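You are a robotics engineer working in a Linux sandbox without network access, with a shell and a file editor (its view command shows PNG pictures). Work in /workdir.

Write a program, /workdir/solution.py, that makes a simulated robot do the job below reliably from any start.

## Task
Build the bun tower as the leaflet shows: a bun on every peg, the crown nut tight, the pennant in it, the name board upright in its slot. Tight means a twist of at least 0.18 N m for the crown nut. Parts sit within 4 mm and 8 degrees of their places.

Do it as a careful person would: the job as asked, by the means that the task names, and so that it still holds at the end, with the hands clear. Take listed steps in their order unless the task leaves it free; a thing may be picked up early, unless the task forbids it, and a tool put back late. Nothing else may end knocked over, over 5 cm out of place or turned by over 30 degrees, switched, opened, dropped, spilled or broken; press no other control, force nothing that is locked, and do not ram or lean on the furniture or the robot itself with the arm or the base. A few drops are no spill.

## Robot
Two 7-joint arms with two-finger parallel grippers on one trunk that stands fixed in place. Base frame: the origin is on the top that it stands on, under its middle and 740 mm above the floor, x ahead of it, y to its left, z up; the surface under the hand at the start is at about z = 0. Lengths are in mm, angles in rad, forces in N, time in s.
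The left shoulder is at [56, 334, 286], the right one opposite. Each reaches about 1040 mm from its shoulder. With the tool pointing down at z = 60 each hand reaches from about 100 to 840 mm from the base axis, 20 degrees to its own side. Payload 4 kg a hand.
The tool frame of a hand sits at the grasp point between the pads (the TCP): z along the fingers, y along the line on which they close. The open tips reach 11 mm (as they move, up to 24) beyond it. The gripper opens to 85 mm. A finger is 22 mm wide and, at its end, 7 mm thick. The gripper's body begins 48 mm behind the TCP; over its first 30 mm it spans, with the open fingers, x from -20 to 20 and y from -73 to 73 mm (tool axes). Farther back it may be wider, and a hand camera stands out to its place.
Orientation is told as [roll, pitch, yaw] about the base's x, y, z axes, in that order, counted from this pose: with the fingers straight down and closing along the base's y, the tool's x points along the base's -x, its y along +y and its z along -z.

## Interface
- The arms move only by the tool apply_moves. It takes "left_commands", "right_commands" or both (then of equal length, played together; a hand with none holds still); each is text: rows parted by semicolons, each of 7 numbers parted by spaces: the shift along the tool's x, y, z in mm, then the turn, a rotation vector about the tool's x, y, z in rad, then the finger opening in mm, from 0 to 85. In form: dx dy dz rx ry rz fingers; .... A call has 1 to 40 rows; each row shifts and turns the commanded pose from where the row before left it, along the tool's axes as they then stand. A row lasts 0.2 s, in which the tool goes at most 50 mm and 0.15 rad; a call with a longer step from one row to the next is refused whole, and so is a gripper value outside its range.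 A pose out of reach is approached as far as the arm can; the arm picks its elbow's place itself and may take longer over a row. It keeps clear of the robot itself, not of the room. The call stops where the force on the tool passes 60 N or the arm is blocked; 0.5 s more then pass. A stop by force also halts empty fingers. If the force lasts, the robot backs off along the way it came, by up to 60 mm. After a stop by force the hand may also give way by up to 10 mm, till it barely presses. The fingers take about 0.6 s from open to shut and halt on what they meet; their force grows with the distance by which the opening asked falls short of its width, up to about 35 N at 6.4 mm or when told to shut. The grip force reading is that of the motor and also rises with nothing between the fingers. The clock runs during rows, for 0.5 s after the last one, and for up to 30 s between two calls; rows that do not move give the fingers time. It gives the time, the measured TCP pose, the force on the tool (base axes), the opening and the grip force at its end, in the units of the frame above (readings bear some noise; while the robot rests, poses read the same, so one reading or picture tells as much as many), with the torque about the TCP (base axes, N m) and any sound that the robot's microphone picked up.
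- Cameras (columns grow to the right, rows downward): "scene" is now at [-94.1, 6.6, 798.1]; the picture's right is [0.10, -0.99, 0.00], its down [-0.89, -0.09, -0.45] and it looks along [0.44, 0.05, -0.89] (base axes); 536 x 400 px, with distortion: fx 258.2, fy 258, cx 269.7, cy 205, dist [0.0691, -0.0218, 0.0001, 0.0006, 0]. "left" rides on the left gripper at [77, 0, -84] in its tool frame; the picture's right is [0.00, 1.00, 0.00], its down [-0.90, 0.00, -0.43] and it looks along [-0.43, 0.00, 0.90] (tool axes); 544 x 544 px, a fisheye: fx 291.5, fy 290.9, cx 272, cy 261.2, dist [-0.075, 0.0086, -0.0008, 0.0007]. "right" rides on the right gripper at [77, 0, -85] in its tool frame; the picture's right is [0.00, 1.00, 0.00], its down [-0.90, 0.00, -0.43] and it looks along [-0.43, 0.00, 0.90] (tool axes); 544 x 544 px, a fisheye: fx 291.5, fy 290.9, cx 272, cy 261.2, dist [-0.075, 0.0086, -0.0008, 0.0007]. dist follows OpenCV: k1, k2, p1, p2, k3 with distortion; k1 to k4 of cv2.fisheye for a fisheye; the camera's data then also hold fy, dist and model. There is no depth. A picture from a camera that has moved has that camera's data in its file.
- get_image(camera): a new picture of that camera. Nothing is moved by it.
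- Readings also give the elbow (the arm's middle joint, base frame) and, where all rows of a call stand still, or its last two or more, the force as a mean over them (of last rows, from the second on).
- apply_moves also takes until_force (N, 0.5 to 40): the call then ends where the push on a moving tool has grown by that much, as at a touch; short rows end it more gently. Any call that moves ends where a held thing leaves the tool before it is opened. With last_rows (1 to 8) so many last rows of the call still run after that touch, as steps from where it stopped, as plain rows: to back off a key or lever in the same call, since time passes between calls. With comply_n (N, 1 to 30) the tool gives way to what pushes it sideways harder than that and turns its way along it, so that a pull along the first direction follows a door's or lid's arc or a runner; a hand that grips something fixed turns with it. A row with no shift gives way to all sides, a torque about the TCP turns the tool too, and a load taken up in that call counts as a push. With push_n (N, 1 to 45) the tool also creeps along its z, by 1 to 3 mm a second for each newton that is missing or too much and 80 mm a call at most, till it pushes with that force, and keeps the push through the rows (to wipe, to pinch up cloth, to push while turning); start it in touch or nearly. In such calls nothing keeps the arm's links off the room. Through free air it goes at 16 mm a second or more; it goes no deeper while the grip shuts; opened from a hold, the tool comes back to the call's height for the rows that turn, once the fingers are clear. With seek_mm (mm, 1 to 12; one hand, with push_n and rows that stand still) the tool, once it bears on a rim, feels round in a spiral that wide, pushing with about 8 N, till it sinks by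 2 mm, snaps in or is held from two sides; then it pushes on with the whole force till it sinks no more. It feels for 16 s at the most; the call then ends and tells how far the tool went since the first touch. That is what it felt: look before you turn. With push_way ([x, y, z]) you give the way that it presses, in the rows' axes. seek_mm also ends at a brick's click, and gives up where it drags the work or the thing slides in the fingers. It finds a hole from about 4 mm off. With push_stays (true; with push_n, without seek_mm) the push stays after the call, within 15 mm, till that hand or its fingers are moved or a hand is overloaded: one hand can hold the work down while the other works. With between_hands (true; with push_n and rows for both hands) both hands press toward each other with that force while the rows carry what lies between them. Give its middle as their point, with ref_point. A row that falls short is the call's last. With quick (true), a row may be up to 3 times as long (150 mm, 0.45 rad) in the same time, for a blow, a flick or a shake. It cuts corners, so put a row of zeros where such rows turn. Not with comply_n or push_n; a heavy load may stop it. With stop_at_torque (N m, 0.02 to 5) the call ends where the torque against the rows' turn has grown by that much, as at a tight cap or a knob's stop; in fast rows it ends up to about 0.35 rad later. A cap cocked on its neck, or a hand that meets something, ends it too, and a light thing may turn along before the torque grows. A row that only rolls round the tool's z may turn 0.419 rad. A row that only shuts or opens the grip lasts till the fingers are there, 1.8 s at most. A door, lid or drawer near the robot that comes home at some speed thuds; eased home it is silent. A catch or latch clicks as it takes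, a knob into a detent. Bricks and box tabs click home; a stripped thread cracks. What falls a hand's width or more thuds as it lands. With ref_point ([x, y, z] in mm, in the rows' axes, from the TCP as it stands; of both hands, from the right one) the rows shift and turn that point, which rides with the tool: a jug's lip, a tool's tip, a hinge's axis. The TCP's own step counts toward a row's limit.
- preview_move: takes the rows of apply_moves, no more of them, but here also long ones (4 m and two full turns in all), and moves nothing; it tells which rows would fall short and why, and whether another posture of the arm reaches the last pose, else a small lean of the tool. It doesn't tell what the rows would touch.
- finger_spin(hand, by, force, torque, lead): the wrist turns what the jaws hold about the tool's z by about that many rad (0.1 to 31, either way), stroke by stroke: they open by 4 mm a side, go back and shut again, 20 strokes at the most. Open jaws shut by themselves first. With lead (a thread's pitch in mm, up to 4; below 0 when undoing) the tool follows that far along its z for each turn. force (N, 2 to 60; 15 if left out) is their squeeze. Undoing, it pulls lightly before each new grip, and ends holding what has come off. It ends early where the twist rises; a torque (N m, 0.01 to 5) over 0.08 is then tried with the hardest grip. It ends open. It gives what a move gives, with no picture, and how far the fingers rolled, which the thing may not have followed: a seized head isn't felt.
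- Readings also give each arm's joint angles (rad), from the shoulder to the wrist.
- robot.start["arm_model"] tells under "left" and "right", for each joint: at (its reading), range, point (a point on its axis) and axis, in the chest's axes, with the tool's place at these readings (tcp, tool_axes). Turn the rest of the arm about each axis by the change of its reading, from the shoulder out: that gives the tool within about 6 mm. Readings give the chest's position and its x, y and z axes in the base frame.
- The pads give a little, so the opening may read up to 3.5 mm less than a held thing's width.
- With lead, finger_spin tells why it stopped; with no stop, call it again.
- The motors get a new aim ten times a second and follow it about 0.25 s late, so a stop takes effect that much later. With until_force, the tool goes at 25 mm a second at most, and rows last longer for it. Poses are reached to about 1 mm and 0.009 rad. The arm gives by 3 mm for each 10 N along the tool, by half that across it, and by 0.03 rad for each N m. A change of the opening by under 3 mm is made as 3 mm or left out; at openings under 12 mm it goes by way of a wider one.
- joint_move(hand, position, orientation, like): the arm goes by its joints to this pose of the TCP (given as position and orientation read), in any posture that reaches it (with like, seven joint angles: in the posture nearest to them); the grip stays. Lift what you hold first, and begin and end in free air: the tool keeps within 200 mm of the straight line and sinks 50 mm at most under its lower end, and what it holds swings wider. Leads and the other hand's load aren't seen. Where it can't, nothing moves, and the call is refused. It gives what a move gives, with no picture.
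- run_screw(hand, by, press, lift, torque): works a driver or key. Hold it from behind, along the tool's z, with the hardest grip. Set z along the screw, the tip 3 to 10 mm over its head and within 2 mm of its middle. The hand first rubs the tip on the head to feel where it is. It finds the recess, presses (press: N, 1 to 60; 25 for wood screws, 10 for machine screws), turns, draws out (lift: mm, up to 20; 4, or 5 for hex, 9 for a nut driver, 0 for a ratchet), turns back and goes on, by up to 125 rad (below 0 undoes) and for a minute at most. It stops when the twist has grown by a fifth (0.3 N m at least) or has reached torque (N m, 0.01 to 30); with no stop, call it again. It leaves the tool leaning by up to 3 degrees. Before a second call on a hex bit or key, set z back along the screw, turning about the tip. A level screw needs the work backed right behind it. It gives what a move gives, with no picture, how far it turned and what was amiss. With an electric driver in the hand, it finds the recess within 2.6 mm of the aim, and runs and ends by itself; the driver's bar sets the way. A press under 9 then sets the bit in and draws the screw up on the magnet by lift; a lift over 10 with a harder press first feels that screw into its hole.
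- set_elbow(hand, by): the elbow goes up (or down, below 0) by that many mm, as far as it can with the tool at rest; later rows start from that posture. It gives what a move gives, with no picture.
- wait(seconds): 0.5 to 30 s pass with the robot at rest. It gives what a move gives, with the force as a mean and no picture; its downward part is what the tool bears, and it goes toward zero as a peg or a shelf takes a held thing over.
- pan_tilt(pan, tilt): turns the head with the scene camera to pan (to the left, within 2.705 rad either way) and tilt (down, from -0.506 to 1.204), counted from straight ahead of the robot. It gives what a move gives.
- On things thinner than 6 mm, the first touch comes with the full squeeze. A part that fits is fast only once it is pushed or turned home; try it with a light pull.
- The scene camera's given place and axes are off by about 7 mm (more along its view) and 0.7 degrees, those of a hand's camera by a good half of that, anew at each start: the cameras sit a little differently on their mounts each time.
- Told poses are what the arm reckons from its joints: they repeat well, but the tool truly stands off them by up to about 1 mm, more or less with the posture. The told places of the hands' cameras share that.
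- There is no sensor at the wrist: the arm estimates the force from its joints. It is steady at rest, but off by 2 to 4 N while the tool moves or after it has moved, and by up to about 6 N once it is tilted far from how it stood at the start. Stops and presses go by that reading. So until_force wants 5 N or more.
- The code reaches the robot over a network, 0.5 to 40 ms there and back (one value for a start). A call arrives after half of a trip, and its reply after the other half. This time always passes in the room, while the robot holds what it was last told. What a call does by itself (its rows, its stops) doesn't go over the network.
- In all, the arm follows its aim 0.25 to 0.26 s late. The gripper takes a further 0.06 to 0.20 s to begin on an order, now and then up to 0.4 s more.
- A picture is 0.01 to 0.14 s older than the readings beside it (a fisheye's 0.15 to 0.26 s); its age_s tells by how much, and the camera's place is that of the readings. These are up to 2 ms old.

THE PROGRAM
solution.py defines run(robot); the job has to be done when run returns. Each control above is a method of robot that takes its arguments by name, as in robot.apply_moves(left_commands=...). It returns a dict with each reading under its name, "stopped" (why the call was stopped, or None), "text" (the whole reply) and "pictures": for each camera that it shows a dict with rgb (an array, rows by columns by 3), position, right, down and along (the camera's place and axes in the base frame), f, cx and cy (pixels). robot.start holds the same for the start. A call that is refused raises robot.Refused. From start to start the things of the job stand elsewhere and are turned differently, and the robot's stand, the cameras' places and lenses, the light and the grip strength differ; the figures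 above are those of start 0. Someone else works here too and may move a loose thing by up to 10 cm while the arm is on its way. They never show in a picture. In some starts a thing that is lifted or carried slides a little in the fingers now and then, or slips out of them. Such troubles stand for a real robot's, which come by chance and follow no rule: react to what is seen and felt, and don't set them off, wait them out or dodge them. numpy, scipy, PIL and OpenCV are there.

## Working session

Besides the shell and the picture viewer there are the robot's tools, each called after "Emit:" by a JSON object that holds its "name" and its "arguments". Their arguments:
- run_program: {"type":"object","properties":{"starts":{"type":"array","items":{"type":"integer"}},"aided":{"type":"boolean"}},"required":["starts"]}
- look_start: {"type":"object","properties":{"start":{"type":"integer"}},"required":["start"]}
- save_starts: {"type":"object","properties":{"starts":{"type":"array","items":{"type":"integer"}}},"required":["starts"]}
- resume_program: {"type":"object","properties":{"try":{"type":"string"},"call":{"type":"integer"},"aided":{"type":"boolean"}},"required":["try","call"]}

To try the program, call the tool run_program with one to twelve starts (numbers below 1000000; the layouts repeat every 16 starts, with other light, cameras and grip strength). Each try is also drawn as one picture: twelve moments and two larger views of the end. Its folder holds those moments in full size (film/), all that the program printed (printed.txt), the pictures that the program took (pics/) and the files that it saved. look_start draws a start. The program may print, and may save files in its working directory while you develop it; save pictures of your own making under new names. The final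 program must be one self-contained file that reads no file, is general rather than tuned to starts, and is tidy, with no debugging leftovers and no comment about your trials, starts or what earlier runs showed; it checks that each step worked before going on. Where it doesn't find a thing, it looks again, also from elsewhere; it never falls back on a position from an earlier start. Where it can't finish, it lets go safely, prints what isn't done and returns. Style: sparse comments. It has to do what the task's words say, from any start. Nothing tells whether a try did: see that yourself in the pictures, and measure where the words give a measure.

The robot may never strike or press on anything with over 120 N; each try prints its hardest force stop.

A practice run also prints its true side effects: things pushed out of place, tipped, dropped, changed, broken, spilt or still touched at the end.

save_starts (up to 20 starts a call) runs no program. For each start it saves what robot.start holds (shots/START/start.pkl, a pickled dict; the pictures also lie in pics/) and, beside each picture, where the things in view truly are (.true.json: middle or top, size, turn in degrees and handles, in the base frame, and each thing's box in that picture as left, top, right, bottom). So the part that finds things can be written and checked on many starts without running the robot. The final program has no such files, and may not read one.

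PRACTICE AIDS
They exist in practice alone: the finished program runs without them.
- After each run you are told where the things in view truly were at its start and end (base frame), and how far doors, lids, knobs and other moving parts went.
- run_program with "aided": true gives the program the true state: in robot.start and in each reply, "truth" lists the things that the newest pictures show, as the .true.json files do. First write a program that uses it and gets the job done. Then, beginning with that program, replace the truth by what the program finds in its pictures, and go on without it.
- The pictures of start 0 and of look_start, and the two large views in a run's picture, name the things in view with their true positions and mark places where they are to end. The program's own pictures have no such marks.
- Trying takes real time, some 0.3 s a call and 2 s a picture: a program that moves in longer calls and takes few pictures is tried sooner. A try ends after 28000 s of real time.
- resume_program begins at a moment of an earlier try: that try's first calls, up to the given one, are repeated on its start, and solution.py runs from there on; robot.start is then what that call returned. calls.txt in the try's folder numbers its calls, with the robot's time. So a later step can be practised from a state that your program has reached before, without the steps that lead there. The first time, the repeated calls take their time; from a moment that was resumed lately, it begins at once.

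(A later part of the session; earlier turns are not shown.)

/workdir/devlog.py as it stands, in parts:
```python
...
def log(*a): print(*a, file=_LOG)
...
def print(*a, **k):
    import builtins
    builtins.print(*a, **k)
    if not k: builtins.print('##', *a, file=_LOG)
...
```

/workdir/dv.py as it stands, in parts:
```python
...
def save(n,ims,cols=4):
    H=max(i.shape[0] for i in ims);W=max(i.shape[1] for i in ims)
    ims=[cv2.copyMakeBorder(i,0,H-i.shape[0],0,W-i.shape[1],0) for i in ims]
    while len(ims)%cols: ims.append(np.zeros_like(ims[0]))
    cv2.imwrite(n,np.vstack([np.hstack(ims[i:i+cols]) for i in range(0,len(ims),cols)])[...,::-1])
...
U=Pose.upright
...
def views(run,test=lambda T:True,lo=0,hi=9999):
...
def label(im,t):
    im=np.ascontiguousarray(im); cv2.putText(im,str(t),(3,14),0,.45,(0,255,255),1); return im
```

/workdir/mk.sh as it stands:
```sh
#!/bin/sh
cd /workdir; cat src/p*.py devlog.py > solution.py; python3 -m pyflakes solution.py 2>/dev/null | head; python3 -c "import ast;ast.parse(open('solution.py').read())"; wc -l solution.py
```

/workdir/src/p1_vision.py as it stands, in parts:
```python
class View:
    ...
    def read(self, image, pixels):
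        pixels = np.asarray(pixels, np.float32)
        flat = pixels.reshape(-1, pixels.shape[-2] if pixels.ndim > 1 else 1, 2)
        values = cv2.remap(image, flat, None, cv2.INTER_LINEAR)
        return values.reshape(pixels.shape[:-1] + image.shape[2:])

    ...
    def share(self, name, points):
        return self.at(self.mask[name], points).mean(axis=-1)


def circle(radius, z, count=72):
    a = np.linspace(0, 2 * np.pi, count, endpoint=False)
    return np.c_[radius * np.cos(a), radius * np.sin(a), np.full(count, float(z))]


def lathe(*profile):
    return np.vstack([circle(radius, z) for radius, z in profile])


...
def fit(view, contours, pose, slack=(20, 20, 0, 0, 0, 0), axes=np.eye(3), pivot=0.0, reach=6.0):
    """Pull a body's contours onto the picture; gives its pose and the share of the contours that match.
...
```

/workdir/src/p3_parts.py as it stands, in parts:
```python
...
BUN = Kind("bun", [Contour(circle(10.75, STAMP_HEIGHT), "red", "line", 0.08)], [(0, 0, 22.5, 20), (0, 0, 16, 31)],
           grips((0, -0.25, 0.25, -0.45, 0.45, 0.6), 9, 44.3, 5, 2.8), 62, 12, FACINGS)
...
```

```bash
cd /workdir && cat src/p7_job.py; cat sm.py dv.py ed.py
```

```text
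class Load:
    """A part in a hand; `hold` is its pose in the tool's frame."""

    def __init__(self, arm, thing, width):
        self.arm, self.kind, self.origin, self.width = arm, thing.kind, thing.pose, width
        self.refusals = 0
        view = arm.picture()
        centred = thing.pose.shifted(-arm.pose.rotation[:, 1] * (arm.pose.inverse() @ thing.pose).position[1])
        turn = 0.05 * (self.kind.turns < 3)
        pose, _ = fit(view, self.kind.contours, centred, (2, 2, 0, 0, 0, turn), reach=2.5)
        self.first = self.hold = arm.pose.inverse() @ pose
        self.bias = self.measure(view)[0].inverse() @ self.hold

    def measure(self, view):
        """The part's pose in the tool's frame; it is taken to have tipped only where a mere slide fits worse."""
        tool, pivot = self.arm.pose, self.kind.grips[0].height
        slid, tipped = (fit(view, self.kind.contours, tool @ self.hold, (0, 0.7, 5, 0.2 * tip, tip, 0.2 * tip),
                            tool.rotation, pivot, reach=4) for tip in (0, 0.15))
        pose, share = tipped if tipped[1] > slid[1] + 0.1 else slid
        return tool.inverse() @ pose, share

    def follow(self, view):
        """Take up any slide in the fingers; False if the part no longer sits where it can be seated."""
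        seen, share = self.measure(view)
        change = self.hold.inverse() @ seen @ self.bias
        note("in hand", change.position, rotation_vector(change.rotation) * 1000, round(share, 2))
        if share > 0.4 and (np.linalg.norm(change.position) > 1.0 or change.tilt > 0.03):
            self.hold = seen @ self.bias
        if self.kind.name in TIERS:
            turn = peg_turn(view, TIERS[self.kind.name], self.arm.pose @ self.hold, 0.25)
            note("tier turn", turn and round(np.degrees(turn), 1))
            self.hold = self.hold.spun(turn or 0.0)
        return share > 0.4

    def tool_for(self, place, turn=0.0):
        return place.spun(turn) @ self.hold.inverse()

    def shape(self):
        part = part_shape(self.kind)
        return np.vstack([hand_shape(self.width), np.c_[self.hold.carry(part[:, :3]), part[:, 3]]])


class Builder:
    # (azimuth, distance from the shoulder, turn of the hand), mirrored for the left arm
    STATIONS = {"left": [(0.65, 430, -2.3), (0.15, 500, 0), (-0.2, 380, 2.2)],
                "right": [(0.9, 420, 2.2), (0.55, 520, 0.3), (0, 380, -2), (-0.55, 500, 0), (-1.2, 450, 0)]}
    MORE_STATIONS = [(azimuth, radius, turn) for radius, turn in ((560, 1.6), (300, 0), (560, -1.6), (400, 2.6))
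                     for azimuth in (-1.5, -1.0, -0.5, 0, 0.5, 1.0, 1.4)]

    def __init__(self, robot):
        self.robot = robot
        self.arms = [Arm(robot, "left"), Arm(robot, "right")]
        self.table = Table()
        self.planner = Planner(self.table, self.arms)
        self.load = self.lost = None
        self.parked = set()

    def build(self):
        self.survey()
        for seat in leaflet():
            self.fill(seat)

    def fill(self, seat):
        for _ in range(12):
            try:
                if not self.load:
                    self.fetch(seat)
                return self.install(seat)
            except Setback as setback:
                print(f"{seat.kind.name}: {setback}")
                self.check_load()
        raise Unfinished(f"the {seat.kind.name} could not be seated")

    # Moving and looking

    def travel(self, arm, goal):
        for other in self.arms:
            if other is not arm and other not in self.parked:
                self.park(other)
        self.parked.discard(arm)
        self.go(arm, goal)

    def go(self, arm, goal):
        shape = self.load.shape() if self.load and self.load.arm is arm else hand_shape(arm.opening)
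        if abs(arm.joints[2]) > 1.1:
            arm.raise_elbow()
        if not arm.move(*self.planner.route(arm, shape, goal), rest=2):
            if not self.load or self.holds():
                self.planner.failures.append((arm, goal))
            raise Setback(f"the {arm.name} arm stopped on its way")

    def park(self, arm):
        poses = [arm.station(azimuth, 380, 1.0, 360) for azimuth in (-1.3, -1.6, -1.9)]
        try:
            self.go(arm, next((pose for pose in poses if self.is_open(pose)), poses[-1]))
        except Setback:
            if arm.polar(arm.pose)[0] * arm.inward > -0.6:
                raise
        self.parked.add(arm)

    def is_open(self, pose):
        return self.table.clearance(hand_shape(85), [pose])[0] > 15

    def study(self, arm, view):
        arm.calibrate(view, self.table.take_in(view))
        return view

    def look(self, arm):
        return self.study(arm, arm.picture())

    def visit(self, arm, pose):
        """Look from a pose; None if it cannot be reached."""
        try:
            arm.opening = 85.0
            self.travel(arm, pose)
        except Setback:
            return None
        return self.look(arm)

    def inspect(self, place, distance, arms=None):
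        """Look at a place from three sides in turn."""
        for side in (0.0, 2.1, -2.1):
            nearest = min(arms or self.arms, key=lambda arm: apart(arm.shoulder, place))
            found = self.planner.viewpoint(arms or self.arms, place, distance, bearing(place - nearest.shoulder) + side)
            view = found and self.visit(*found)
            if view:
                yield view

    def survey(self):
        pictures = self.robot.start["pictures"]
        scene = View(pictures["scene"])
        self.table.carve(scene)
        taken = [(arm, pictures[arm.name]) for arm in self.arms]
        for arm, picture in taken:
            self.study(arm, View(picture))
            arm.move(arm.aim.raised(max(340 - arm.aim.position[2], 0)))
        for arm in self.arms:
            for station in self.STATIONS[arm.name]:
                pose = arm.station(*station, 335)
                view = self.is_open(pose) and self.visit(arm, pose)
                taken += [(arm, view.picture)] if view else []
            buns = [thing.pose.position for thing in self.table.things if thing.kind is BUN]
            if buns:
                handy = arm.shoulder + 430 * heading(0.5 * arm.inward)
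                views = self.inspect(min(buns, key=lambda place: apart(place, handy)), 150, [arm])
                taken += [(arm, view.picture) for view in views]

        # Start afresh, now that it is known how the cameras sit.
        self.table = self.planner.table = Table()
        self.table.carve(scene)
        mounts = {arm: arm.mount for arm in self.arms}
        for arm in self.arms:
            arm.marks.clear()
        for arm, picture in taken:
            self.study(arm, View(picture, mounts[arm]))
        base = self.search(BASE)[0]
        self.table.things.remove(base)
        self.table.base = base.pose

    def search(self, kind):
        """The loose things of a kind; if none is known, look where one was lost, then all over the table."""
        def looks():
            yield
            if self.lost is not None:
                yield from self.inspect(self.lost, 220)
            for arm in reversed(self.arms):
                for station in self.MORE_STATIONS:
                    pose = arm.station(*station, 310)
                    if self.is_open(pose):
                        yield self.visit(arm, pose)

        for _ in looks():
            if self.table.candidates(kind):
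                return self.table.candidates(kind)
        raise Unfinished(f"no {kind.name} is to be found")

    # Taking a part

    def fetch(self, seat):
        things = self.search(seat.kind)
        picks = []
        for thing in things[:4]:
            picks += filter(None, [self.planner.pick(thing, seat)])
            if picks and picks[-1].effort < 4:
                break
        if not picks or min(pick.effort for pick in picks) > RELAY and not things[0].inspected:
            things[0].inspected = True
            for place in (things[0].pose.position, self.table.base.position):
                list(self.inspect(place, 360))
            raise Setback("no good way to take it was seen")
        self.take(min(picks, key=lambda pick: pick.effort))

    def take(self, pick):
        _, thing, arm, grip, facing = pick
        note("take", thing.kind.name, thing.pose.position, arm.name, grip.lean, round(wrap(facing), 2), round(pick.effort, 1))
        arm.opening = thing.kind.opening
        planned = grasp(thing.pose, grip, facing)
        self.travel(arm, backed(planned, HOVER))
        if self.look(arm).picture is not thing.picture:
            self.table.things = [other for other in self.table.things if other is not thing]
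            self.lost = thing.pose.position
            raise Setback("it is not where it was")
        goal = grasp(thing.pose, grip, thing.pose.yaw + np.pi if thing.kind is BOARD else facing)
        if apart(goal.position, planned.position) > 12 or self.planner.picking(arm, thing, goal) == np.inf:
            raise Setback("it has to be taken another way")
        reached = arm.move(backed(goal, HOVER - 10), goal, step=5, until_force=9)
        if reached:
            arm.fingers(0)
        if not reached or abs(arm.gap - grip.width) > 3:
            arm.fingers(thing.kind.opening)
            arm.move(backed(arm.pose, HOVER))
            self.planner.failures.append((arm, goal))
            raise Setback("the fingers did not close on it")
        self.table.things.remove(thing)
        self.load = Load(arm, thing, arm.gap)
        if not arm.move(arm.aim.raised(5), arm.aim.raised(20), arm.aim.raised(LIFT), step=15) or not self.holds():
            raise Setback("it did not come up")

    def holds(self):
        return self.load.arm.gap > self.load.width - 5

    def check_load(self):
        if self.load:
            arm = self.load.arm
            arm.move(rest=3)
            if not self.holds():
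                self.lost, self.load = arm.pose.position * (1, 1, 0), None
                arm.fingers(60)
                list(self.inspect(self.lost, 220))

    # Seating a part

    def install(self, seat):
        load, arm, kind = self.load, self.load.arm, seat.kind
        turn = self.planner.turn_to_seat(load, seat)
        if turn is None or load.refusals > 1:
            self.set_aside(seat)
            raise Setback("it was set down to be taken another way")
        planned = load.tool_for(self.table.place_of(seat), turn)
        note("install", kind.name, seat.peg, self.table.place_of(seat).position)
        self.travel(arm, planned.raised(kind.entry + LOOK_UNDER))
        view = arm.picture()
        if not load.follow(view):
            self.set_aside(seat)
            raise Setback("it had shifted in the fingers")
        ok = self.table.follow_slot(view) if kind is BOARD else self.table.follow_tower(view, seat.deck)
        goal = load.tool_for(self.table.place_of(seat), turn)
        note("tower", ok, self.table.base.position, np.degrees([self.table.base.yaw, *self.table.twists[1:]]), goal.position - planned.position)
        if np.linalg.norm(goal.position - planned.position) > 12:
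            raise Setback("its seat is not where it was")
        if not (self.find_slot(goal) if kind is BOARD else self.insert(goal)):
            load.refusals += 1
            arm.move(Pose(np.r_[arm.aim.position[:2], planned.position[2] + kind.entry + LOOK_UNDER], arm.aim.rotation), step=15)
            raise Setback("it did not go in")
        if kind is BUN and seat.deck:
            self.square_tier(seat)
        self.let_go(retreat=kind is not NUT)
        if kind is NUT:
            self.tighten(arm)
        self.confirm(arm, seat)

    def lower(self, arm, goal, entry, aside=(0, 0)):
        """Straight down till the part bears, slowly where it enters and where it lands; gives the height left."""
        heights, height = [], arm.aim.position[2] - goal.position[2]
        while height > -3:
            height -= 5 if 12 < height < entry - 6 or height > entry + 10 else 2
            heights.append(height)
        if heights:
            place = arm.aim.position[:2] + aside
            arm.move(*(Pose(np.r_[place, goal.position[2] + z], arm.aim.rotation) for z in heights), until_force=6)
        return arm.pose.position[2] - goal.position[2]

    def aim_above(self, goal, height):
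        """Bring the held part over its seat, making up for what the arm falls short by."""
        arm, hold, above = self.load.arm, self.load.hold, goal.raised(height + 2)
        arm.move(above, step=12, rest=1)
        miss = (arm.pose @ hold).position - (above @ hold).position
        twist = rotation_vector(arm.pose.rotation @ above.rotation.T) * UP
        arm.move(Pose(arm.aim.position - 0.8 * miss * (1, 1, 0) - 2 * UP, turned(-0.6 * twist) @ above.rotation))

    def press_home(self, goal):
        """Lower again and again, giving way sideways, while the part still sinks; gives the height left."""
        arm, left = self.load.arm, np.inf
        at_rest = arm.force
        while True:
            aside = np.clip(0.35 * (arm.force - at_rest)[:2], -1.2, 1.2)
            before, left = left, self.lower(arm, goal, self.load.kind.entry, aside)
            note("left", round(left, 1))
            if not self.holds():
                raise Setback("it left the fingers")
            if left < 0.8 or before - left < 0.5:
                return left

    def insert(self, goal):
        arm, kind = self.load.arm, self.load.kind
        self.aim_above(goal, kind.entry + 6)
        if self.press_home(goal) < (0.8 if kind is NUT else 3.5):
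            return True
        arm.move(rest=2, push_n=6, seek_mm=4, push_way=(-UP @ arm.aim.rotation).round(4).tolist())
        return self.press_home(goal) < (1.3 if kind is NUT else 4.5)

    def find_slot(self, goal):
        """Try the board at small steps round the slot; feeling for it would tip the board in the fingers."""
        arm = self.load.arm
        steps = np.vstack([box(np.arange(-3, 4) * 1.2, [0], [0]), box((-1.8, -0.6, 0.6, 1.8), (-1.3, 1.3), [0])])
        for step in sorted(steps, key=np.linalg.norm):
            self.aim_above(goal.shifted(self.table.base.rotation @ step), BOARD.entry + 4)
            left = self.press_home(goal)
            if abs(left) < 4.5:
                return True
            arm.move(arm.aim.raised(BOARD.entry + 6 - left), step=8)
        return False

    def square_tier(self, seat):
        """A tier turns freely on the rod: take it by the bun just set to where the leaflet has it."""
        arm, ideal = self.load.arm, self.table.base @ seat.pose
        along = unit(np.cross(UP, ideal.position - self.table.base.position))
        shift = along @ (ideal.position - (arm.pose @ self.load.hold).position)
        note("square", round(shift, 1))
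        if abs(shift) > 0.8:
            arm.move(arm.aim.shifted(along * (shift + 0.5 * np.sign(shift))).raised(1), step=2, rest=1)
            self.table.twists[seat.deck] = 0.0

    def let_go(self, retreat=True):
        arm, opening = self.load.arm, self.load.kind.opening
        self.load = None
        arm.fingers(opening)
        if retreat:
            arm.move(backed(arm.aim, 10), backed(arm.aim, HOVER), step=20, rest=2)

    def set_aside(self, seat):
        load, arm = self.load, self.load.arm
        goal = load.tool_for(load.origin) if load.kind is PENNANT else self.planner.spare_place(load, seat)
        if goal is None:
            raise Unfinished(f"there is no room to set the {load.kind.name} down")
        self.travel(arm, goal.raised(30))
        self.lower(arm, goal, 0)
        self.lost = (arm.pose @ load.hold).position * (1, 1, 0)
        self.let_go()
        self.look(arm)

    def tighten(self, arm):
        axis = self.table.base.position
        for _ in range(8):
            facing = bearing(arm.pose.rotation[:, 0])
            arm.move(Pose(np.r_[axis[:2], arm.pose.position[2]], tool_axes(facing)), step=3, rest=1)
            arm.read(self.robot.finger_spin(hand=arm.name, by=12.6, force=30, torque=0.3, lead=1.25))
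            arm.aim, arm.opening = arm.pose, arm.gap
            note("spin", arm.pose.position, arm.reply["stopped"], arm.reply.get("fingers rolled"))
            if "twist" in (arm.reply["stopped"] or ""):
                break
        arm.fingers(NUT.opening)
        arm.move(backed(arm.aim, 10), backed(arm.aim, HOVER), step=20, rest=2)

    def confirm(self, arm, seat):
        place = self.table.place_of(seat)
        if seat.kind is NUT:
            place = place.raised(NUT_TIGHT - NUT_LOOSE)
        self.table.built.append(seat)
        if seat.kind.name in TIERS:
            self.table.twists.append(0.0)
        view = self.look(arm)
        place = self.table.place_of(seat).raised(NUT_TIGHT - NUT_LOOSE if seat.kind is NUT else 0)
        tip = 0.1 * (seat.kind is PENNANT)
        pose, share = fit(view, seat.kind.contours, place, (3, 3, 0, tip, tip, tip), reach=4)
        note("confirm", pose.position - place.position, round(share, 2), np.degrees([self.table.base.yaw, *self.table.twists[1:]]))

    def finish(self):
        for arm in self.arms:
            with contextlib.suppress(Setback):
                self.park(arm)


def run(robot):
    builder = Builder(robot)
    try:
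        builder.build()
        print("The bun tower is built.")
    except Unfinished as reason:
        print(f"Not done: {reason}.")
    builder.finish()
"""short summary of a run's log: python3 sm.py runs/NNN_start*"""
import sys,re,numpy as np
def nums(s): return np.array(re.findall(r'-?\d+\.?\d*(?:e-?\d+)?',s),float)
for d in sys.argv[1:]:
    out=[];cur=''
    for l in open(d+'/log.txt'):
        if l.startswith('take'):
            m=re.match(r'take (\w\w\w).*\] (\w)\w+ (\S+) \S+ (\S+)',l); out.append(cur); cur=f'{m[1]}:{m[2]}{m[3] if m[3]!="0" else ""}'
        elif l.startswith('in hand'):
            v=nums(l)
            if np.linalg.norm(v[:3])>1.2 or np.linalg.norm(v[3:6])>30 or v[6]<.5: cur+=f' H({v[0]:.1f},{v[1]:.1f},{v[2]:.1f}|{v[3]:.0f},{v[4]:.0f},{v[5]:.0f}|{v[6]})'
        elif l.startswith('tower False'): cur+=' T?'
        elif l.startswith('left'): cur+=' %.0f'%nums(l)[0] if abs(nums(l)[0])>1.5 else ' .'
        elif 'SEEK' in l: cur+=' S'
        elif l.startswith('square') and abs(nums(l)[0])>2: cur+=' q%.0f'%nums(l)[0]
        elif l.startswith('tier turn'): cur+=' t'+l.split()[-1]
        elif l.startswith('spin'): cur+=' sp%.0f'%nums(l)[2]
        elif l.startswith('confirm'):
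            v=nums(l)
            if np.linalg.norm(v[:2])>2 or v[3]<.5: cur+=f' C({v[0]},{v[1]}|{v[3]})'
        elif l.startswith('##'): cur+=' <'+l.split(': ')[-1].strip()[:26]+'>'
    print(d.split('/')[-1],' | '.join(out+[cur]))
import glob,json,pickle,os
for f in sorted(glob.glob('/workdir/src/p[0-8]_*.py')): exec(compile(open(f).read(),f,'exec'),globals())
def pic(f):
    f=f[:-4] if f.endswith('.png') else f
    d=json.load(open(f+'.json')); d['rgb']=cv2.imread(f+'.png')[...,::-1].copy(); return d
def V(f,mount=np.zeros(6)):
    d=pic(f); v=View(d,np.array(mount,float)); v.rgb=d['rgb']; return v
M0=np.array([6.38,3.58,4.28,-6.65,0.82,1.71]); MOLD=np.array([6.19,2.71,4.37,-6.25,-0.06,0.91])
def overlay(v,sets,centre,half,size=420,pts=False):
    c=v.project(centre); r=max(half/v.pixel_size(centre),8); s=size/(2*r)
    A=np.array([[-s,0,size/2+s*c[0]],[0,-s,size/2+s*c[1]]])
    im=cv2.warpAffine(v.rgb,A,(size,size),flags=cv2.INTER_CUBIC)
    for P,pose in sets:
        if pts: q=P
        else: q=outline(v,P,pose)[0]
        for u in v.project(pose.carry(q)):
            u=A@[*u,1]
            if np.all(abs(u)<1e4): cv2.circle(im,(int(round(u[0])),int(round(u[1]))),1 if pts else 0,(0,255,255),-1)
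    return im
def save(n,ims,cols=4):
    H=max(i.shape[0] for i in ims);W=max(i.shape[1] for i in ims)
    ims=[cv2.copyMakeBorder(i,0,H-i.shape[0],0,W-i.shape[1],0) for i in ims]
    while len(ims)%cols: ims.append(np.zeros_like(ims[0]))
    cv2.imwrite(n,np.vstack([np.hstack(ims[i:i+cols]) for i in range(0,len(ims),cols)])[...,::-1])
I=np.eye(3)
def unclick(v,centre,half,size,uv):
    c=v.project(centre); r=max(half/v.pixel_size(centre),8); s=size/(2*r)
    return c-(np.array(uv,float)-size/2)/s
def tri(obs):
    A=np.zeros((3,3));b=np.zeros(3)
    for v,u in obs:
        d=v.rays(u); M=I-np.outer(d,d); A+=M; b+=M@v.position
    p=np.linalg.solve(A,b)
    return p,[round(float(np.linalg.norm(np.cross(v.rays(u),p-v.position))),1) for v,u in obs]

U=Pose.upright
np.set_printoptions(precision=1,suppress=True,linewidth=200)
def truth(n):
    T={}
    for c in ('scene','left','right'):
        for t in json.load(open(f'/workdir/shots/{n%16}/pics/000_{c}.true.json'))['things']: T[tuple(t['centre'])]=t
    return list(T.values())
import re
def mounts(run):
    L=open(f'/workdir/runs/{run}/log.txt').read()
    return {a:np.array(re.findall(r'look %s \[([^\]]*)\]'%a[0],L)[-1].split(),float) for a in ('left','right')}
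def tool(v):
    p,ax=v.told; c=np.array([[0,1,0],[-.9028,0,-.4301],[-.4301,0,.9028]]).T
    R=ax@c.T; return Pose(p-R@np.array([77,0,-84.5]),R)
def views(run,test=lambda T:True,lo=0,hi=9999):
    M=mounts(run)
    for f in sorted(glob.glob(f'/workdir/runs/{run}/pics/*t.png')):
        k=int(f.split('/')[-1].split('_')[0])
        if not lo<=k<=hi: continue
        d=json.load(open(f[:-4]+'.json')); ax=np.array([d[q] for q in ('right','down','along')]).T
        class W: told=(np.array(d['position']),ax)
        T=tool(W)
        if test(T):
            v=V(f,M[f[:-4].split('_')[-1]]); v.k=k; v.T=T; yield v
def note(*a): pass
def label(im,t):
    im=np.ascontiguousarray(im); cv2.putText(im,str(t),(3,14),0,.45,(0,255,255),1); return im
def sub(p, *pairs):
    p='/workdir/src/'+p; s=open(p).read()
    for a,b in zip(pairs[::2],pairs[1::2]):
        assert s.count(a)==1,(p,a,s.count(a))
        s=s.replace(a,b)
    open(p,'w').write(s)
def between(p,a,b,new):
    p='/workdir/src/'+p; s=open(p).read(); i=s.index(a); j=s.index(b,i+1) if b else len(s)
    open(p,'w').write(s[:i]+new+s[j:])
```

```bash
cd /workdir && ./mk.sh && df -h /workdir | tail -1 && free -m && ls runs | tail -15
```

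```text
1341 solution.py
/dev/vda        252G  1.6G   80G   2% /
               total        used        free      shared  buff/cache   available
Mem:            3984         295        3607          13         297        3689
Swap:              0           0           0
016_start9
017_start15
018_start15
019_start17
019_start18
019_start19
019_start20
019_start21
019_start23
019_start24
019_start26
019_start27
019_start28
019_start29
019_start30
```

Emit:
{"name": "run_program", "arguments": {"starts": [20,28,17,18,23,26]}}

```text
start 20: the program ran to its end; ended at 1074 s after 368 calls; force stops 0; side effects: none; picture: runs/020_start20/film.png
truly, at the start (base frame, mm): bun tower base middle [369.0, -50.0, 92.0], turned -85.0 degrees; wide tower tier middle [249.0, -285.0, 26.0], turned -22.0 degrees; small tower tier middle [552.0, -391.0, 26.0], turned 27.0 degrees; model bun middle [406.0, 220.0, 16.0], turned -6.0 degrees; model bun middle [328.0, 301.0, 16.0], turned -150.0 degrees; model bun middle [271.0, 390.0, 16.0], turned -106.0 degrees; model bun middle [310.0, 207.0, 16.0], turned -175.0 degrees; model bun middle [164.0, -48.0, 16.0], turned 175.0 degrees; model bun middle [168.0, 53.0, 16.0], turned 177.0 degrees; model bun middle [455.0, 128.0, 16.0], turned -35.0 degrees; model bun middle [498.0, 245.0, 16.0], turned 87.0 degrees; model bun middle [319.0, 104.0, 16.0], turned 144.0 degrees; model bun middle [186.0, 175.0, 16.0], turned -176.0 degrees; model bun middle [631.0, 280.0, 16.0], turned -71.0 degrees; model bun middle [166.0, 256.0, 16.0], turned -101.0 degrees; pennant middle [552.0, -278.0, 43.0], turned 3.0 degrees
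truly, at the end (base frame, mm): bun tower base middle [369.0, -50.0, 92.0], turned -85.0 degrees; wide tower tier middle [379.0, -50.0, 96.0], turned 6.0 degrees; small tower tier middle [379.0, -49.0, 148.0], turned 35.0 degrees; model bun middle [412.0, -10.0, 92.0], turned 15.0 degrees; model bun middle [420.0, -82.0, 92.0], turned 125.0 degrees; model bun middle [361.0, -86.0, 144.0], turned 139.0 degrees; model bun middle [404.0, -109.0, 40.0], turned 160.0 degrees; model bun middle [324.0, -17.0, 40.0], turned 60.0 degrees; model bun middle [331.0, -92.0, 40.0], turned 139.0 degrees; model bun middle [395.0, 13.0, 40.0], turned -45.0 degrees; model bun middle [346.0, -90.0, 92.0], turned -11.0 degrees; model bun middle [444.0, -44.0, 40.0], turned 147.0 degrees; model bun middle [339.0, -17.0, 92.0], turned -170.0 degrees; model bun middle [419.0, -46.0, 144.0], turned -21.0 degrees; model bun middle [355.0, -16.0, 144.0], turned 38.0 degrees; pennant middle [380.0, -72.0, 224.0], turned -88.0 degrees
bun: it is not where it was
bun: it is not where it was
bun: it is not where it was
crown nut: no good way to take it was seen
crown nut: it was set down to be taken another way
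The bun tower is built.

start 28: the program ran to its end; ended at 890 s after 321 calls; force stops 0; side effects: none; picture: runs/020_start28/film.png
truly, at the start (base frame, mm): bun tower base middle [311.0, -61.0, 92.0], turned -92.0 degrees; wide tower tier middle [295.0, -255.0, 26.0], turned -91.0 degrees; small tower tier middle [396.0, -438.0, 26.0], turned 144.0 degrees; model bun middle [188.0, 117.0, 16.0], turned 36.0 degrees; model bun middle [329.0, 307.0, 16.0], turned -107.0 degrees; model bun middle [529.0, 259.0, 16.0], turned -12.0 degrees; model bun middle [60.0, 241.0, 16.0], turned -63.0 degrees; model bun middle [302.0, 116.0, 16.0], turned 159.0 degrees; model bun middle [247.0, 210.0, 16.0], turned -119.0 degrees; model bun middle [422.0, 183.0, 16.0], turned -19.0 degrees; model bun middle [159.0, 332.0, 16.0], turned 170.0 degrees; model bun middle [463.0, 22.0, 16.0], turned -16.0 degrees; model bun middle [491.0, 194.0, 16.0], turned -175.0 degrees; model bun middle [497.0, 393.0, 16.0], turned 136.0 degrees; model bun middle [89.0, 125.0, 16.0], turned -118.0 degrees; pennant middle [467.0, -318.0, 43.0], turned -12.0 degrees
truly, at the end (base frame, mm): bun tower base middle [311.0, -62.0, 92.0], turned -92.0 degrees; wide tower tier middle [322.0, -63.0, 96.0], turned -92.0 degrees; small tower tier middle [322.0, -63.0, 148.0], turned -90.0 degrees; model bun middle [271.0, -23.0, 40.0], turned 149.0 degrees; model bun middle [284.0, -98.0, 92.0], turned 160.0 degrees; model bun middle [357.0, -100.0, 92.0], turned 6.0 degrees; model bun middle [362.0, -62.0, 144.0], turned 11.0 degrees; model bun middle [344.0, -2.0, 40.0], turned 142.0 degrees; model bun middle [340.0, -124.0, 40.0], turned -166.0 degrees;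 model bun middle [268.0, -98.0, 40.0], turned -125.0 degrees; model bun middle [302.0, -29.0, 144.0], turned 138.0 degrees; model bun middle [386.0, -65.0, 40.0], turned 101.0 degrees; model bun middle [359.0, -28.0, 92.0], turned -89.0 degrees; model bun middle [301.0, -97.0, 144.0], turned -88.0 degrees; model bun middle [286.0, -25.0, 92.0], turned -74.0 degrees; pennant middle [321.0, -82.0, 225.0], turned -94.0 degrees
bun: the fingers did not close on it
bun: it is not where it was
bun: the right arm stopped on its way
bun: the right arm stopped on its way
bun: the right arm stopped on its way
The bun tower is built.

start 17: the program ran to its end; ended at 987 s after 388 calls; force stops 0; side effects: none; picture: runs/020_start17/film.png
truly, at the start (base frame, mm): bun tower base middle [303.0, -227.0, 92.0], turned -101.0 degrees; wide tower tier middle [265.0, -438.0, 26.0], turned -96.0 degrees; small tower tier middle [477.0, -587.0, 26.0], turned 9.0 degrees; model bun middle [197.0, -40.0, 16.0], turned 100.0 degrees; model bun middle [393.0, 101.0, 16.0], turned 59.0 degrees; model bun middle [128.0, -146.0, 16.0], turned 100.0 degrees; model bun middle [73.0, 160.0, 16.0], turned 138.0 degrees; model bun middle [311.0, 37.0, 16.0], turned 112.0 degrees; model bun middle [464.0, 5.0, 16.0], turned 113.0 degrees; model bun middle [575.0, 49.0, 16.0], turned -71.0 degrees; model bun middle [144.0, 71.0, 16.0], turned -20.0 degrees; model bun middle [454.0, -77.0, 16.0], turned -25.0 degrees; model bun middle [431.0, 202.0, 16.0], turned 60.0 degrees; model bun middle [229.0, 116.0, 16.0], turned -44.0 degrees; model bun middle [299.0, 278.0, 16.0], turned -90.0 degrees; pennant middle [445.0, -479.0, 43.0], turned 3.0 degrees
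truly, at the end (base frame, mm): bun tower base middle [299.0, -223.0, 92.0], turned -99.0 degrees; wide tower tier middle [309.0, -226.0, 96.0], turned -9.0 degrees; small tower tier middle [309.0, -225.0, 148.0], turned 20.0 degrees; model bun middle [263.0, -180.0, 40.0], turned 91.0 degrees; model bun middle [373.0, -234.0, 40.0], turned 119.0 degrees; model bun middle [295.0, -188.0, 144.0], turned -156.0 degrees; model bun middle [252.0, -255.0, 40.0], turned 45.0 degrees; model bun middle [319.0, -289.0, 40.0], turned 103.0 degrees; model bun middle [340.0, -267.0, 92.0], turned 86.0 degrees; model bun middle [279.0, -184.0, 92.0], turned -13.0 degrees; model bun middle [338.0, -168.0, 40.0], turned -32.0 degrees; model bun middle [349.0, -231.0, 144.0], turned 81.0 degrees; model bun middle [267.0, -256.0, 92.0], turned -97.0 degrees; model bun middle [284.0, -255.0, 144.0], turned -98.0 degrees; pennant middle [445.0, -479.0, 43.0], turned 3.0 degrees; name board middle [422.0, -412.0, 30.0], turned -87.0 degrees
crown nut: no good way to take it was seen
crown nut: it is not where it was
crown nut: it is not where it was
crown nut: no good way to take it was seen
crown nut: it is not where it was
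crown nut: no good way to take it was seen
crown nut: it is not where it was
crown nut: no good way to take it was seen
crown nut: it is not where it was
crown nut: no good way to take it was seen
crown nut: it is not where it was
crown nut: no good way to take it was seen
Not done: the crown nut could not be seated.

start 18: the program ran to its end; ended at 1189 s after 391 calls; force stops 0; side effects: none; picture: runs/020_start18/film.png
truly, at the start (base frame, mm): bun tower base middle [317.0, -116.0, 92.0], turned -88.0 degrees; wide tower tier middle [334.0, -316.0, 26.0], turned -81.0 degrees; small tower tier middle [327.0, -490.0, 26.0], turned -98.0 degrees; model bun middle [301.0, 243.0, 16.0], turned 177.0 degrees; model bun middle [262.0, 104.0, 16.0], turned 84.0 degrees; model bun middle [400.0, 333.0, 16.0], turned -91.0 degrees; model bun middle [211.0, 294.0, 16.0], turned -25.0 degrees; model bun middle [463.0, 35.0, 16.0], turned -2.0 degrees; model bun middle [582.0, 252.0, 16.0], turned 159.0 degrees; model bun middle [120.0, 169.0, 16.0], turned -100.0 degrees; model bun middle [390.0, 238.0, 16.0], turned -85.0 degrees; model bun middle [452.0, 114.0, 16.0], turned 25.0 degrees; model bun middle [186.0, 33.0, 16.0], turned -51.0 degrees; model bun middle [365.0, 119.0, 16.0], turned 42.0 degrees; model bun middle [323.0, 344.0, 16.0], turned -87.0 degrees; pennant middle [500.0, -345.0, 43.0], turned 10.0 degrees
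truly, at the end (base frame, mm): bun tower base middle [313.0, -118.0, 92.0], turned -89.0 degrees; wide tower tier middle [324.0, -117.0, 96.0], turned 1.0 degrees; small tower tier middle [324.0, -117.0, 148.0], turned 30.0 degrees; model bun middle [288.0, -82.0, 92.0], turned -134.0 degrees; model bun middle [272.0, -81.0, 40.0], turned -65.0 degrees; model bun middle [305.0, -152.0, 144.0], turned -74.0 degrees; model bun middle [361.0, -153.0, 92.0], turned -7.0 degrees; model bun middle [388.0, -116.0, 40.0], turned 29.0 degrees; model bun middle [365.0, -117.0, 144.0], turned 159.0 degrees; model bun middle [360.0, -80.0, 92.0], turned 93.0 degrees; model bun middle [289.0, -155.0, 92.0], turned -157.0 degrees; model bun middle [345.0, -178.0, 40.0], turned 8.0 degrees; model bun middle [343.0, -56.0, 40.0], turned -4.0 degrees; model bun middle [273.0, -156.0, 40.0], turned -30.0 degrees; model bun middle [305.0, -83.0, 144.0], turned 112.0 degrees; pennant middle [326.0, -140.0, 223.0], turned -86.0 degrees
bun: it is not where it was
bun: it is not where it was
bun: it is not where it was
bun: it is not where it was
bun: it is not where it was
bun: it is not where it was
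crown nut: no good way to take it was seen
crown nut: it was set down to be taken another way
The bun tower is built.

start 23: the program ran to its end; ended at 957 s after 344 calls; force stops 0; side effects: none; picture: runs/020_start23/film.png
truly, at the start (base frame, mm): bun tower base middle [293.0, -106.0, 92.0], turned -78.0 degrees; wide tower tier middle [355.0, -315.0, 26.0], turned -78.0 degrees; small tower tier middle [447.0, -476.0, 26.0], turned -87.0 degrees; model bun middle [476.0, -158.0, 16.0], turned -142.0 degrees; model bun middle [280.0, 78.0, 16.0], turned -169.0 degrees; model bun middle [201.0, 53.0, 16.0], turned -16.0 degrees; model bun middle [243.0, 235.0, 16.0], turned -13.0 degrees; model bun middle [531.0, 217.0, 16.0], turned -123.0 degrees; model bun middle [109.0, 21.0, 16.0], turned -96.0 degrees; model bun middle [437.0, 30.0, 16.0], turned 162.0 degrees; model bun middle [52.0, 195.0, 16.0], turned 75.0 degrees; model bun middle [312.0, 156.0, 16.0], turned 18.0 degrees; model bun middle [463.0, 321.0, 16.0], turned -178.0 degrees; model bun middle [188.0, 350.0, 16.0], turned 124.0 degrees; model bun middle [361.0, 46.0, 16.0], turned 11.0 degrees; pennant middle [523.0, -325.0, 43.0], turned 3.0 degrees
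truly, at the end (base frame, mm): bun tower base middle [293.0, -106.0, 92.0], turned -78.0 degrees; wide tower tier middle [304.0, -104.0, 96.0], turned 13.0 degrees; small tower tier middle [304.0, -103.0, 148.0], turned 44.0 degrees; model bun middle [311.0, -40.0, 40.0], turned -131.0 degrees; model bun middle [245.0, -78.0, 40.0], turned 173.0 degrees; model bun middle [261.0, -151.0, 40.0], turned -93.0 degrees; model bun middle [278.0, -147.0, 92.0], turned -60.0 degrees; model bun middle [343.0, -93.0, 144.0], turned -127.0 degrees; model bun middle [331.0, -60.0, 92.0], turned -83.0 degrees; model bun middle [336.0, -159.0, 40.0], turned 146.0 degrees; model bun middle [348.0, -131.0, 92.0], turned 178.0 degrees; model bun middle [261.0, -77.0, 92.0], turned 1.0 degrees; model bun middle [277.0, -74.0, 144.0], turned 137.0 degrees; model bun middle [293.0, -141.0, 144.0], turned -136.0 degrees; model bun middle [367.0, -91.0, 40.0], turned 37.0 degrees; pennant middle [308.0, -126.0, 223.0], turned -79.0 degrees
bun: it has to be taken another way
crown nut: no good way to take it was seen
crown nut: it was set down to be taken another way
The bun tower is built.

start 26: the program ran to its end; ended at 758 s after 302 calls; force stops 0; side effects: none; picture: runs/020_start26/film.png
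truly, at the start (base frame, mm): bun tower base middle [368.0, -92.0, 92.0], turned -84.0 degrees; wide tower tier middle [248.0, -292.0, 26.0], turned 96.0 degrees; small tower tier middle [489.0, -465.0, 26.0], turned -131.0 degrees; model bun middle [412.0, 212.0, 16.0], turned 34.0 degrees; model bun middle [315.0, 319.0, 16.0], turned 90.0 degrees; model bun middle [94.0, 200.0, 16.0], turned 26.0 degrees; model bun middle [147.0, -14.0, 16.0], turned -85.0 degrees; model bun middle [123.0, 87.0, 16.0], turned 17.0 degrees; model bun middle [384.0, 105.0, 16.0], turned 9.0 degrees; model bun middle [220.0, 37.0, 16.0], turned 144.0 degrees; model bun middle [213.0, 196.0, 16.0], turned -150.0 degrees; model bun middle [582.0, 264.0, 16.0], turned 114.0 degrees; model bun middle [151.0, 290.0, 16.0], turned -100.0 degrees; model bun middle [530.0, 182.0, 16.0], turned 19.0 degrees; model bun middle [452.0, 336.0, 16.0], turned -136.0 degrees; pennant middle [515.0, -318.0, 43.0], turned 39.0 degrees
truly, at the end (base frame, mm): bun tower base middle [368.0, -93.0, 92.0], turned -84.0 degrees; wide tower tier middle [378.0, -91.0, 96.0], turned 94.0 degrees; small tower tier middle [379.0, -91.0, 148.0], turned -85.0 degrees; model bun middle [331.0, -135.0, 40.0], turned -32.0 degrees; model bun middle [417.0, -124.0, 92.0], turned 113.0 degrees; model bun middle [344.0, -130.0, 92.0], turned -16.0 degrees; model bun middle [323.0, -59.0, 40.0], turned 131.0 degrees; model bun middle [405.0, -151.0, 40.0], turned -126.0 degrees; model bun middle [443.0, -85.0, 40.0], turned 32.0 degrees; model bun middle [393.0, -29.0, 40.0], turned -164.0 degrees; model bun middle [582.0, 264.0, 16.0], turned 114.0 degrees; model bun middle [418.0, -88.0, 143.0], turned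 118.0 degrees; model bun middle [340.0, -58.0, 92.0], turned -35.0 degrees; model bun middle [452.0, 336.0, 16.0], turned -136.0 degrees; pennant middle [515.0, -318.0, 43.0], turned 39.0 degrees; name board middle [456.0, -278.0, 30.0], turned -51.0 degrees
bun: it is not where it was
bun: it is not where it was
bun: it is not where it was
bun: it is not where it was
bun: it is not where it was
bun: it is not where it was
bun: it is not where it was
bun: it is not where it was
bun: it is not where it was
bun: it is not where it was
bun: it is not where it was
bun: it is not where it was
bun: it is not where it was
bun: it is not where it was
bun: it is not where it was
bun: it is not where it was
bun: it is not where it was
bun: it is not where it was
bun: it is not where it was
Not done: the bun could not be seated.
```

```bash
cd /workdir && python3 sm.py runs/020_start* && du -sh runs/020_start* && tail -qn1 runs/020_start*/log.txt; mkdir -p keep && for s in runs/020_start*; do cp -r $s keep/; done
```

```text
020_start17  | bun:l 6 6 S . | bun:l . | bun:l . | bun:l 8 6 . | bun:l . | wid:r0.45 t3.6 . | bun:l . | bun:r . | bun:l . | bun:r0.25 . | sma:r t-7.8 . | bun:l . | bun:r-0.25 . | bun:r . <no good way to take it was> | cro:r0.65 <it is not where it was> | cro:r <it is not where it was> <no good way to take it was> | cro:r0.65 <it is not where it was> <no good way to take it was> | cro:r0.65 <it is not where it was> <no good way to take it was> | cro:r0.65 <it is not where it was> <no good way to take it was> | cro:r0.65 <it is not where it was> <no good way to take it was> <the crown nut could not be>
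020_start18  | bun:l 8 . | bun:l . | bun:l . | bun:l 8 8 S . C(2.5,-2.4|0.26) | bun:l . | wid:r0.45 t9.0 . | bun:r-0.25 . | bun:r . q2 | bun:l . q-3 | bun:r0.25 6 . | sma:r t-2.8 . | bun:l . | bun:l0.45 <it is not where it was> | bun:r0.45 . | bun:l0.25 <it is not where it was> | bun:l0.25 <it is not where it was> | bun:l0.25 <it is not where it was> | bun:l0.25 <it is not where it was> | bun:l0.25 <it is not where it was> | bun:r-0.25 . <no good way to take it was> | cro:r0.5 <it was set down to be take> | cro:l . sp204 sp202 sp200 sp200 | pen:r H(-0.2,2.2,0.1|35,2,42|0.69) . . | nam:l0.35 12 12 12 12 . C(-3.4,-1.5|0.64) <## The bun tower is built.>
020_start20  | bun:l . | bun:l . | bun:l . | bun:l 8 . | bun:l . | wid:r0.45 t3.5 . | bun:l . | bun:r . | bun:l . | bun:r . | sma:r t6.1 . . | bun:l-0.25 . | bun:r0.25 . | bun:r-0.25 <it is not where it was> | bun:l0.45 <it is not where it was> | bun:r-0.25 <it is not where it was> | bun:l0.25 . <no good way to take it was> | cro:r0.5 <it was set down to be take> | cro:l . sp205 sp203 sp201 sp201 | pen:r H(0.3,2.0,0.1|31,-2,-20|0.65) . | nam:l0.2 . C(-0.9,-1.4|0.38) <## The bun tower is built.>
020_start23  | bun:l 8 . | bun:l 8 . | bun:l . | bun:l 7 7 S . | bun:l 9 9 8 S . | wid:r0.45 t6.4 41 13 . | bun:r . | bun:l . | bun:r . | bun:r-0.25 <it has to be taken another> | bun:r0.25 . | sma:r t-5.5 . | bun:l . | bun:l 6 . | bun:r0.45 H(-0.1,0.1,-1.0|-21,-30,-0|0.68) . C(-0.2,0.0|0.32) <no good way to take it was> | cro:r0.5 <it was set down to be take> | cro:l . sp205 sp202 sp199 sp200 | pen:r 16 . . | nam:l0.35 12 12 12 . <## The bun tower is built.>
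020_start26  | bun:l 8 2 . | bun:l . | bun:l . | bun:l 10 10 S . | bun:l0.25 <it is not where it was> | bun:r 8 8 S . | wid:r0.45 t-5.4 . | bun:r . | bun:l . | bun:r0.25 . | bun:l-0.25 <it is not where it was> | bun:r0.6 H(0.2,-0.4,2.3|187,51,-0|0.69) 15 15 S . C(-1.6,1.4|0.59) | sma:r t6.7 . | bun:l0.6 <it is not where it was> | bun:l <it is not where it was> | bun:r0.6 <it is not where it was> | bun:l0.45 <it is not where it was> | bun:l <it is not where it was> | bun:r0.45 . C(0.3,-1.2|0.39) | bun:l <it is not where it was> | bun:l <it is not where it was> | bun:l <it is not where it was> | bun:l <it is not where it was> | bun:l <it is not where it was> | bun:l <it is not where it was> | bun:l <it is not where it was> | bun:l <it is not where it was> | bun:l <it is not where it was> | bun:l <it is not where it was> | bun:l <it is not where it was> | bun:l <it is not where it was> <the bun could not be seate>
020_start28  | bun:l T? . | bun:l . | bun:r . | bun:l 9 9 . | bun:l0.25 . | wid:r0.45 t8.5 113 64 . | bun:l . q3 | bun:r . | bun:l . | bun:l <the fingers did not close > | bun:l <it is not where it was> | bun:l 7 . q-2 | sma:r t0.8 8 . | bun:r0.45 . | bun:r0.6 <the right arm stopped on i> <the right arm stopped on i> <the right arm stopped on i> . q-3 C(-0.1,0.5|0.29) | bun:l-0.25 . | cro:l . sp206 sp204 sp202 | pen:r . . | nam:l0.2 . C(-0.4,-0.2|0.42) <## The bun tower is built.>
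51M	runs/020_start17
44M	runs/020_start18
45M	runs/020_start20
39M	runs/020_start23
43M	runs/020_start26
41M	runs/020_start28
mem 309 cpu 87
mem 309 cpu 72
mem 307 cpu 64
mem 304 cpu 68
mem 304 cpu 72
mem 305 cpu 59
```

```bash
cd /workdir && grep -n -B3 "not where" runs/020_start26/log.txt | cut -c1-190 | grep -v '^--' | sed -n '1,16p;56,70p'; ls runs/020_start26/pics | grep png | tail -8 | tr '\n' ' '
```

```text
116-take bun [530.6 179.9   0. ] left 0.25 1.83 2.2
117-  242 l [525.  200.6  94.4] err [ 0.2  0.5 -0.9] [-1  3 -1] F [ 0.3  1.7 -1.5] g 62.0 q -0.0 0.7 -1.7  
118-  look l [-0.3  1.1  3.1  0.5 -3.2  8.1]  7
119:## bun: it is not where it was
223-  414 r [ 161.6 -696.2  360. ] err [-2.  -0.9 -2. ] [ 7  0 -6] F [-3.3 -1.4 -0.9] g 61.6 q -0.2 1.5 1.0  
224-  419 l [562.  268.6  94.4] err [-2.9  0.5 -2.1] [5 8 1] F [ 1.5  0.3 -1. ] g 61.6 q -0.2 0.4 -0.0  
225-  look l [-0.2  1.1  3.1  0.5 -3.4  8.1]  4
226:## bun: it is not where it was
272-  498 r [ 161.6 -696.2  360. ] err [ 0.6 -0.5 -1.7] [ 2 -2  5] F [-0.9 -2.1 -0.8] g 47.6 q -0.1 1.5 1.0  
273-  504 l [451.1 284.7  84.7] err [-0.8  0.4 -2.5] [4 7 1] F [-0.7  0.9 -1.3] g 61.6 q -0.4 1.1 0.4  
274-  look l [-0.2  1.1  3.1  0.5 -3.4  8.1]  3
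275:## bun: it is not where it was
276-take bun [583.5 262.9   0. ] left 0 -0.52 1.6
277-  508 l [583.5 262.9  95.7] err [ 0.   0.2 -1.1] [7 8 2] F [ 1.6 -0.6 -0.5] g 61.6 q -0.4 0.9 0.1  
278-  look l [-0.2  1.1  3.1  0.5 -3.4  8.1]  2
279:## bun: it is not where it was
364:## bun: it is not where it was
367-take bun [581.8 262.4   0. ] left 0 -0.52 1.5
368-  713 l [581.8 262.4  95.7] err [-0.5 -0.7 -0.4] [2 5 0] F [ 2.  -0.7 -1.4] g 62.4 q -0.7 1.0 -0.1  
369-  look l [-0.2  1.1  3.1  0.5 -3.4  8.1]  1
370:## bun: it is not where it was
373-take bun [581.9 262.3   0. ] left 0 -0.52 1.5
374-  722 l [581.9 262.3  95.7] err [-0.6 -0.3 -0.7] [2 7 0] F [ 1.8  0.4 -0.5] g 62.4 q -0.7 1.0 -0.1  
375-  look l [-0.2  1.1  3.1  0.5 -3.4  8.1]  1
376:## bun: it is not where it was
379-take bun [582.  262.2   0. ] left 0 -0.52 1.4
380-  732 l [582.  262.2  95.7] err [-0.2 -0.7 -0.2] [6 7 0] F [ 0.6  0.3 -0.2] g 62.4 q -0.7 1.0 -0.1  
381-  look l [-0.2  1.1  3.1  0.5 -3.4  8.1]  1
382:## bun: it is not where it was
385-take bun [582.2 262.6   0. ] left 0 -0.52 1.5
386-  741 l [582.2 262.6  95.7] err [-1.  -0.5 -0.9] [-1  6  4] F [ 0.9 -0.3 -1.3] g 62.4 q -0.7 1.0 -0.1  
329_left.png 331_left.png 334_left.png 336_left.png 338_left.png 340_left.png 342_left.png 344_left.png 
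```

```bash
cd /workdir && cat > t25.py <<'E'
from dv import *
import sys
# hover pictures where a bun ought to be under the tool but isn't found
ims=[]
for run in ('020_start26','020_start18','020_start20','020_start28'):
    L=open(f'runs/{run}/log.txt').read().split('\n')
    miss=[]
    for i,l in enumerate(L):
        if 'bun: it is not where' in l:
            t=[x for x in L[:i] if x.startswith('take')][-1]
            p=np.array(re.findall(r'\[([^\]]*)\]',t)[0].split(),float)
            h=np.array(re.findall(r'\[([^\]]*)\]',L[i-2])[0].split(),float)
            if not any(np.linalg.norm(h-m[1])<5 for m in miss): miss.append((p,h))
    for p,h in miss:
        for v in views(run,lambda T:np.linalg.norm(T.position-h)<6):
            pose,sh=fit(v,BUN.contours,U(p),(6,6,0,0,0,0),reach=6); place=pose.position
            print(run,v.k,p,pose.position-p,round(sh,2),np.round([v.share("white", circle(17, 22) + place),v.share("white", circle(34, 12) + place),v.share("red", lathe((3, 30), (7, 30), (10.7, 29)) + place)],2).tolist())
            ims.append(label(cv2.resize(v.rgb[::-1,::-1],(300,300)),f'{run[-2:]} {v.k}')); break
save('v/a.png',ims,5)
E
python3 t25.py
```

```text
020_start26 122 [530.6 179.9   0. ] [0. 0. 0.] 0.0 [0.6299999952316284, 0.5699999928474426, 0.0]
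020_start26 211 [582.7 263.1   0. ] [-1.4 -0.5  0. ] 0.98 [0.8399999737739563, 0.38999998569488525, 0.6000000238418579]
020_start26 250 [451.1 333.7   0. ] [1.2 2.2 0. ] 0.52 [0.9800000190734863, 0.7300000190734863, 0.5]
020_start26 252 [583.5 262.9   0. ] [-2.1 -0.6  0. ] 0.86 [1.0, 0.47999998927116394, 0.6100000143051147]
020_start26 257 [150.7 290.8   0. ] [-1.1 -0.5  0. ] 0.61 [0.9800000190734863, 0.36000001430511475, 0.49000000953674316]
020_start26 271 [451.4 335.9   0. ] [ 0.6 -0.4  0. ] 0.62 [0.9599999785423279, 0.7099999785423279, 0.47999998927116394]
020_start18 257 [399.3 333.2   0. ] [0.3 0.2 0. ] 0.58 [1.0, 0.550000011920929, 0.47999998927116394]
020_start18 289 [399.  332.9   0. ] [1.  0.4 0. ] 0.65 [1.0, 0.5699999928474426, 0.5099999904632568]
020_start20 272 [270.  389.4   0. ] [0.4 0.2 0. ] 0.98 [1.0, 0.4000000059604645, 0.6000000238418579]
020_start28 209 [528.8 258.4   0. ] [-0. -0.  0.] 1.0 [1.0, 0.0, 0.5699999928474426]
```

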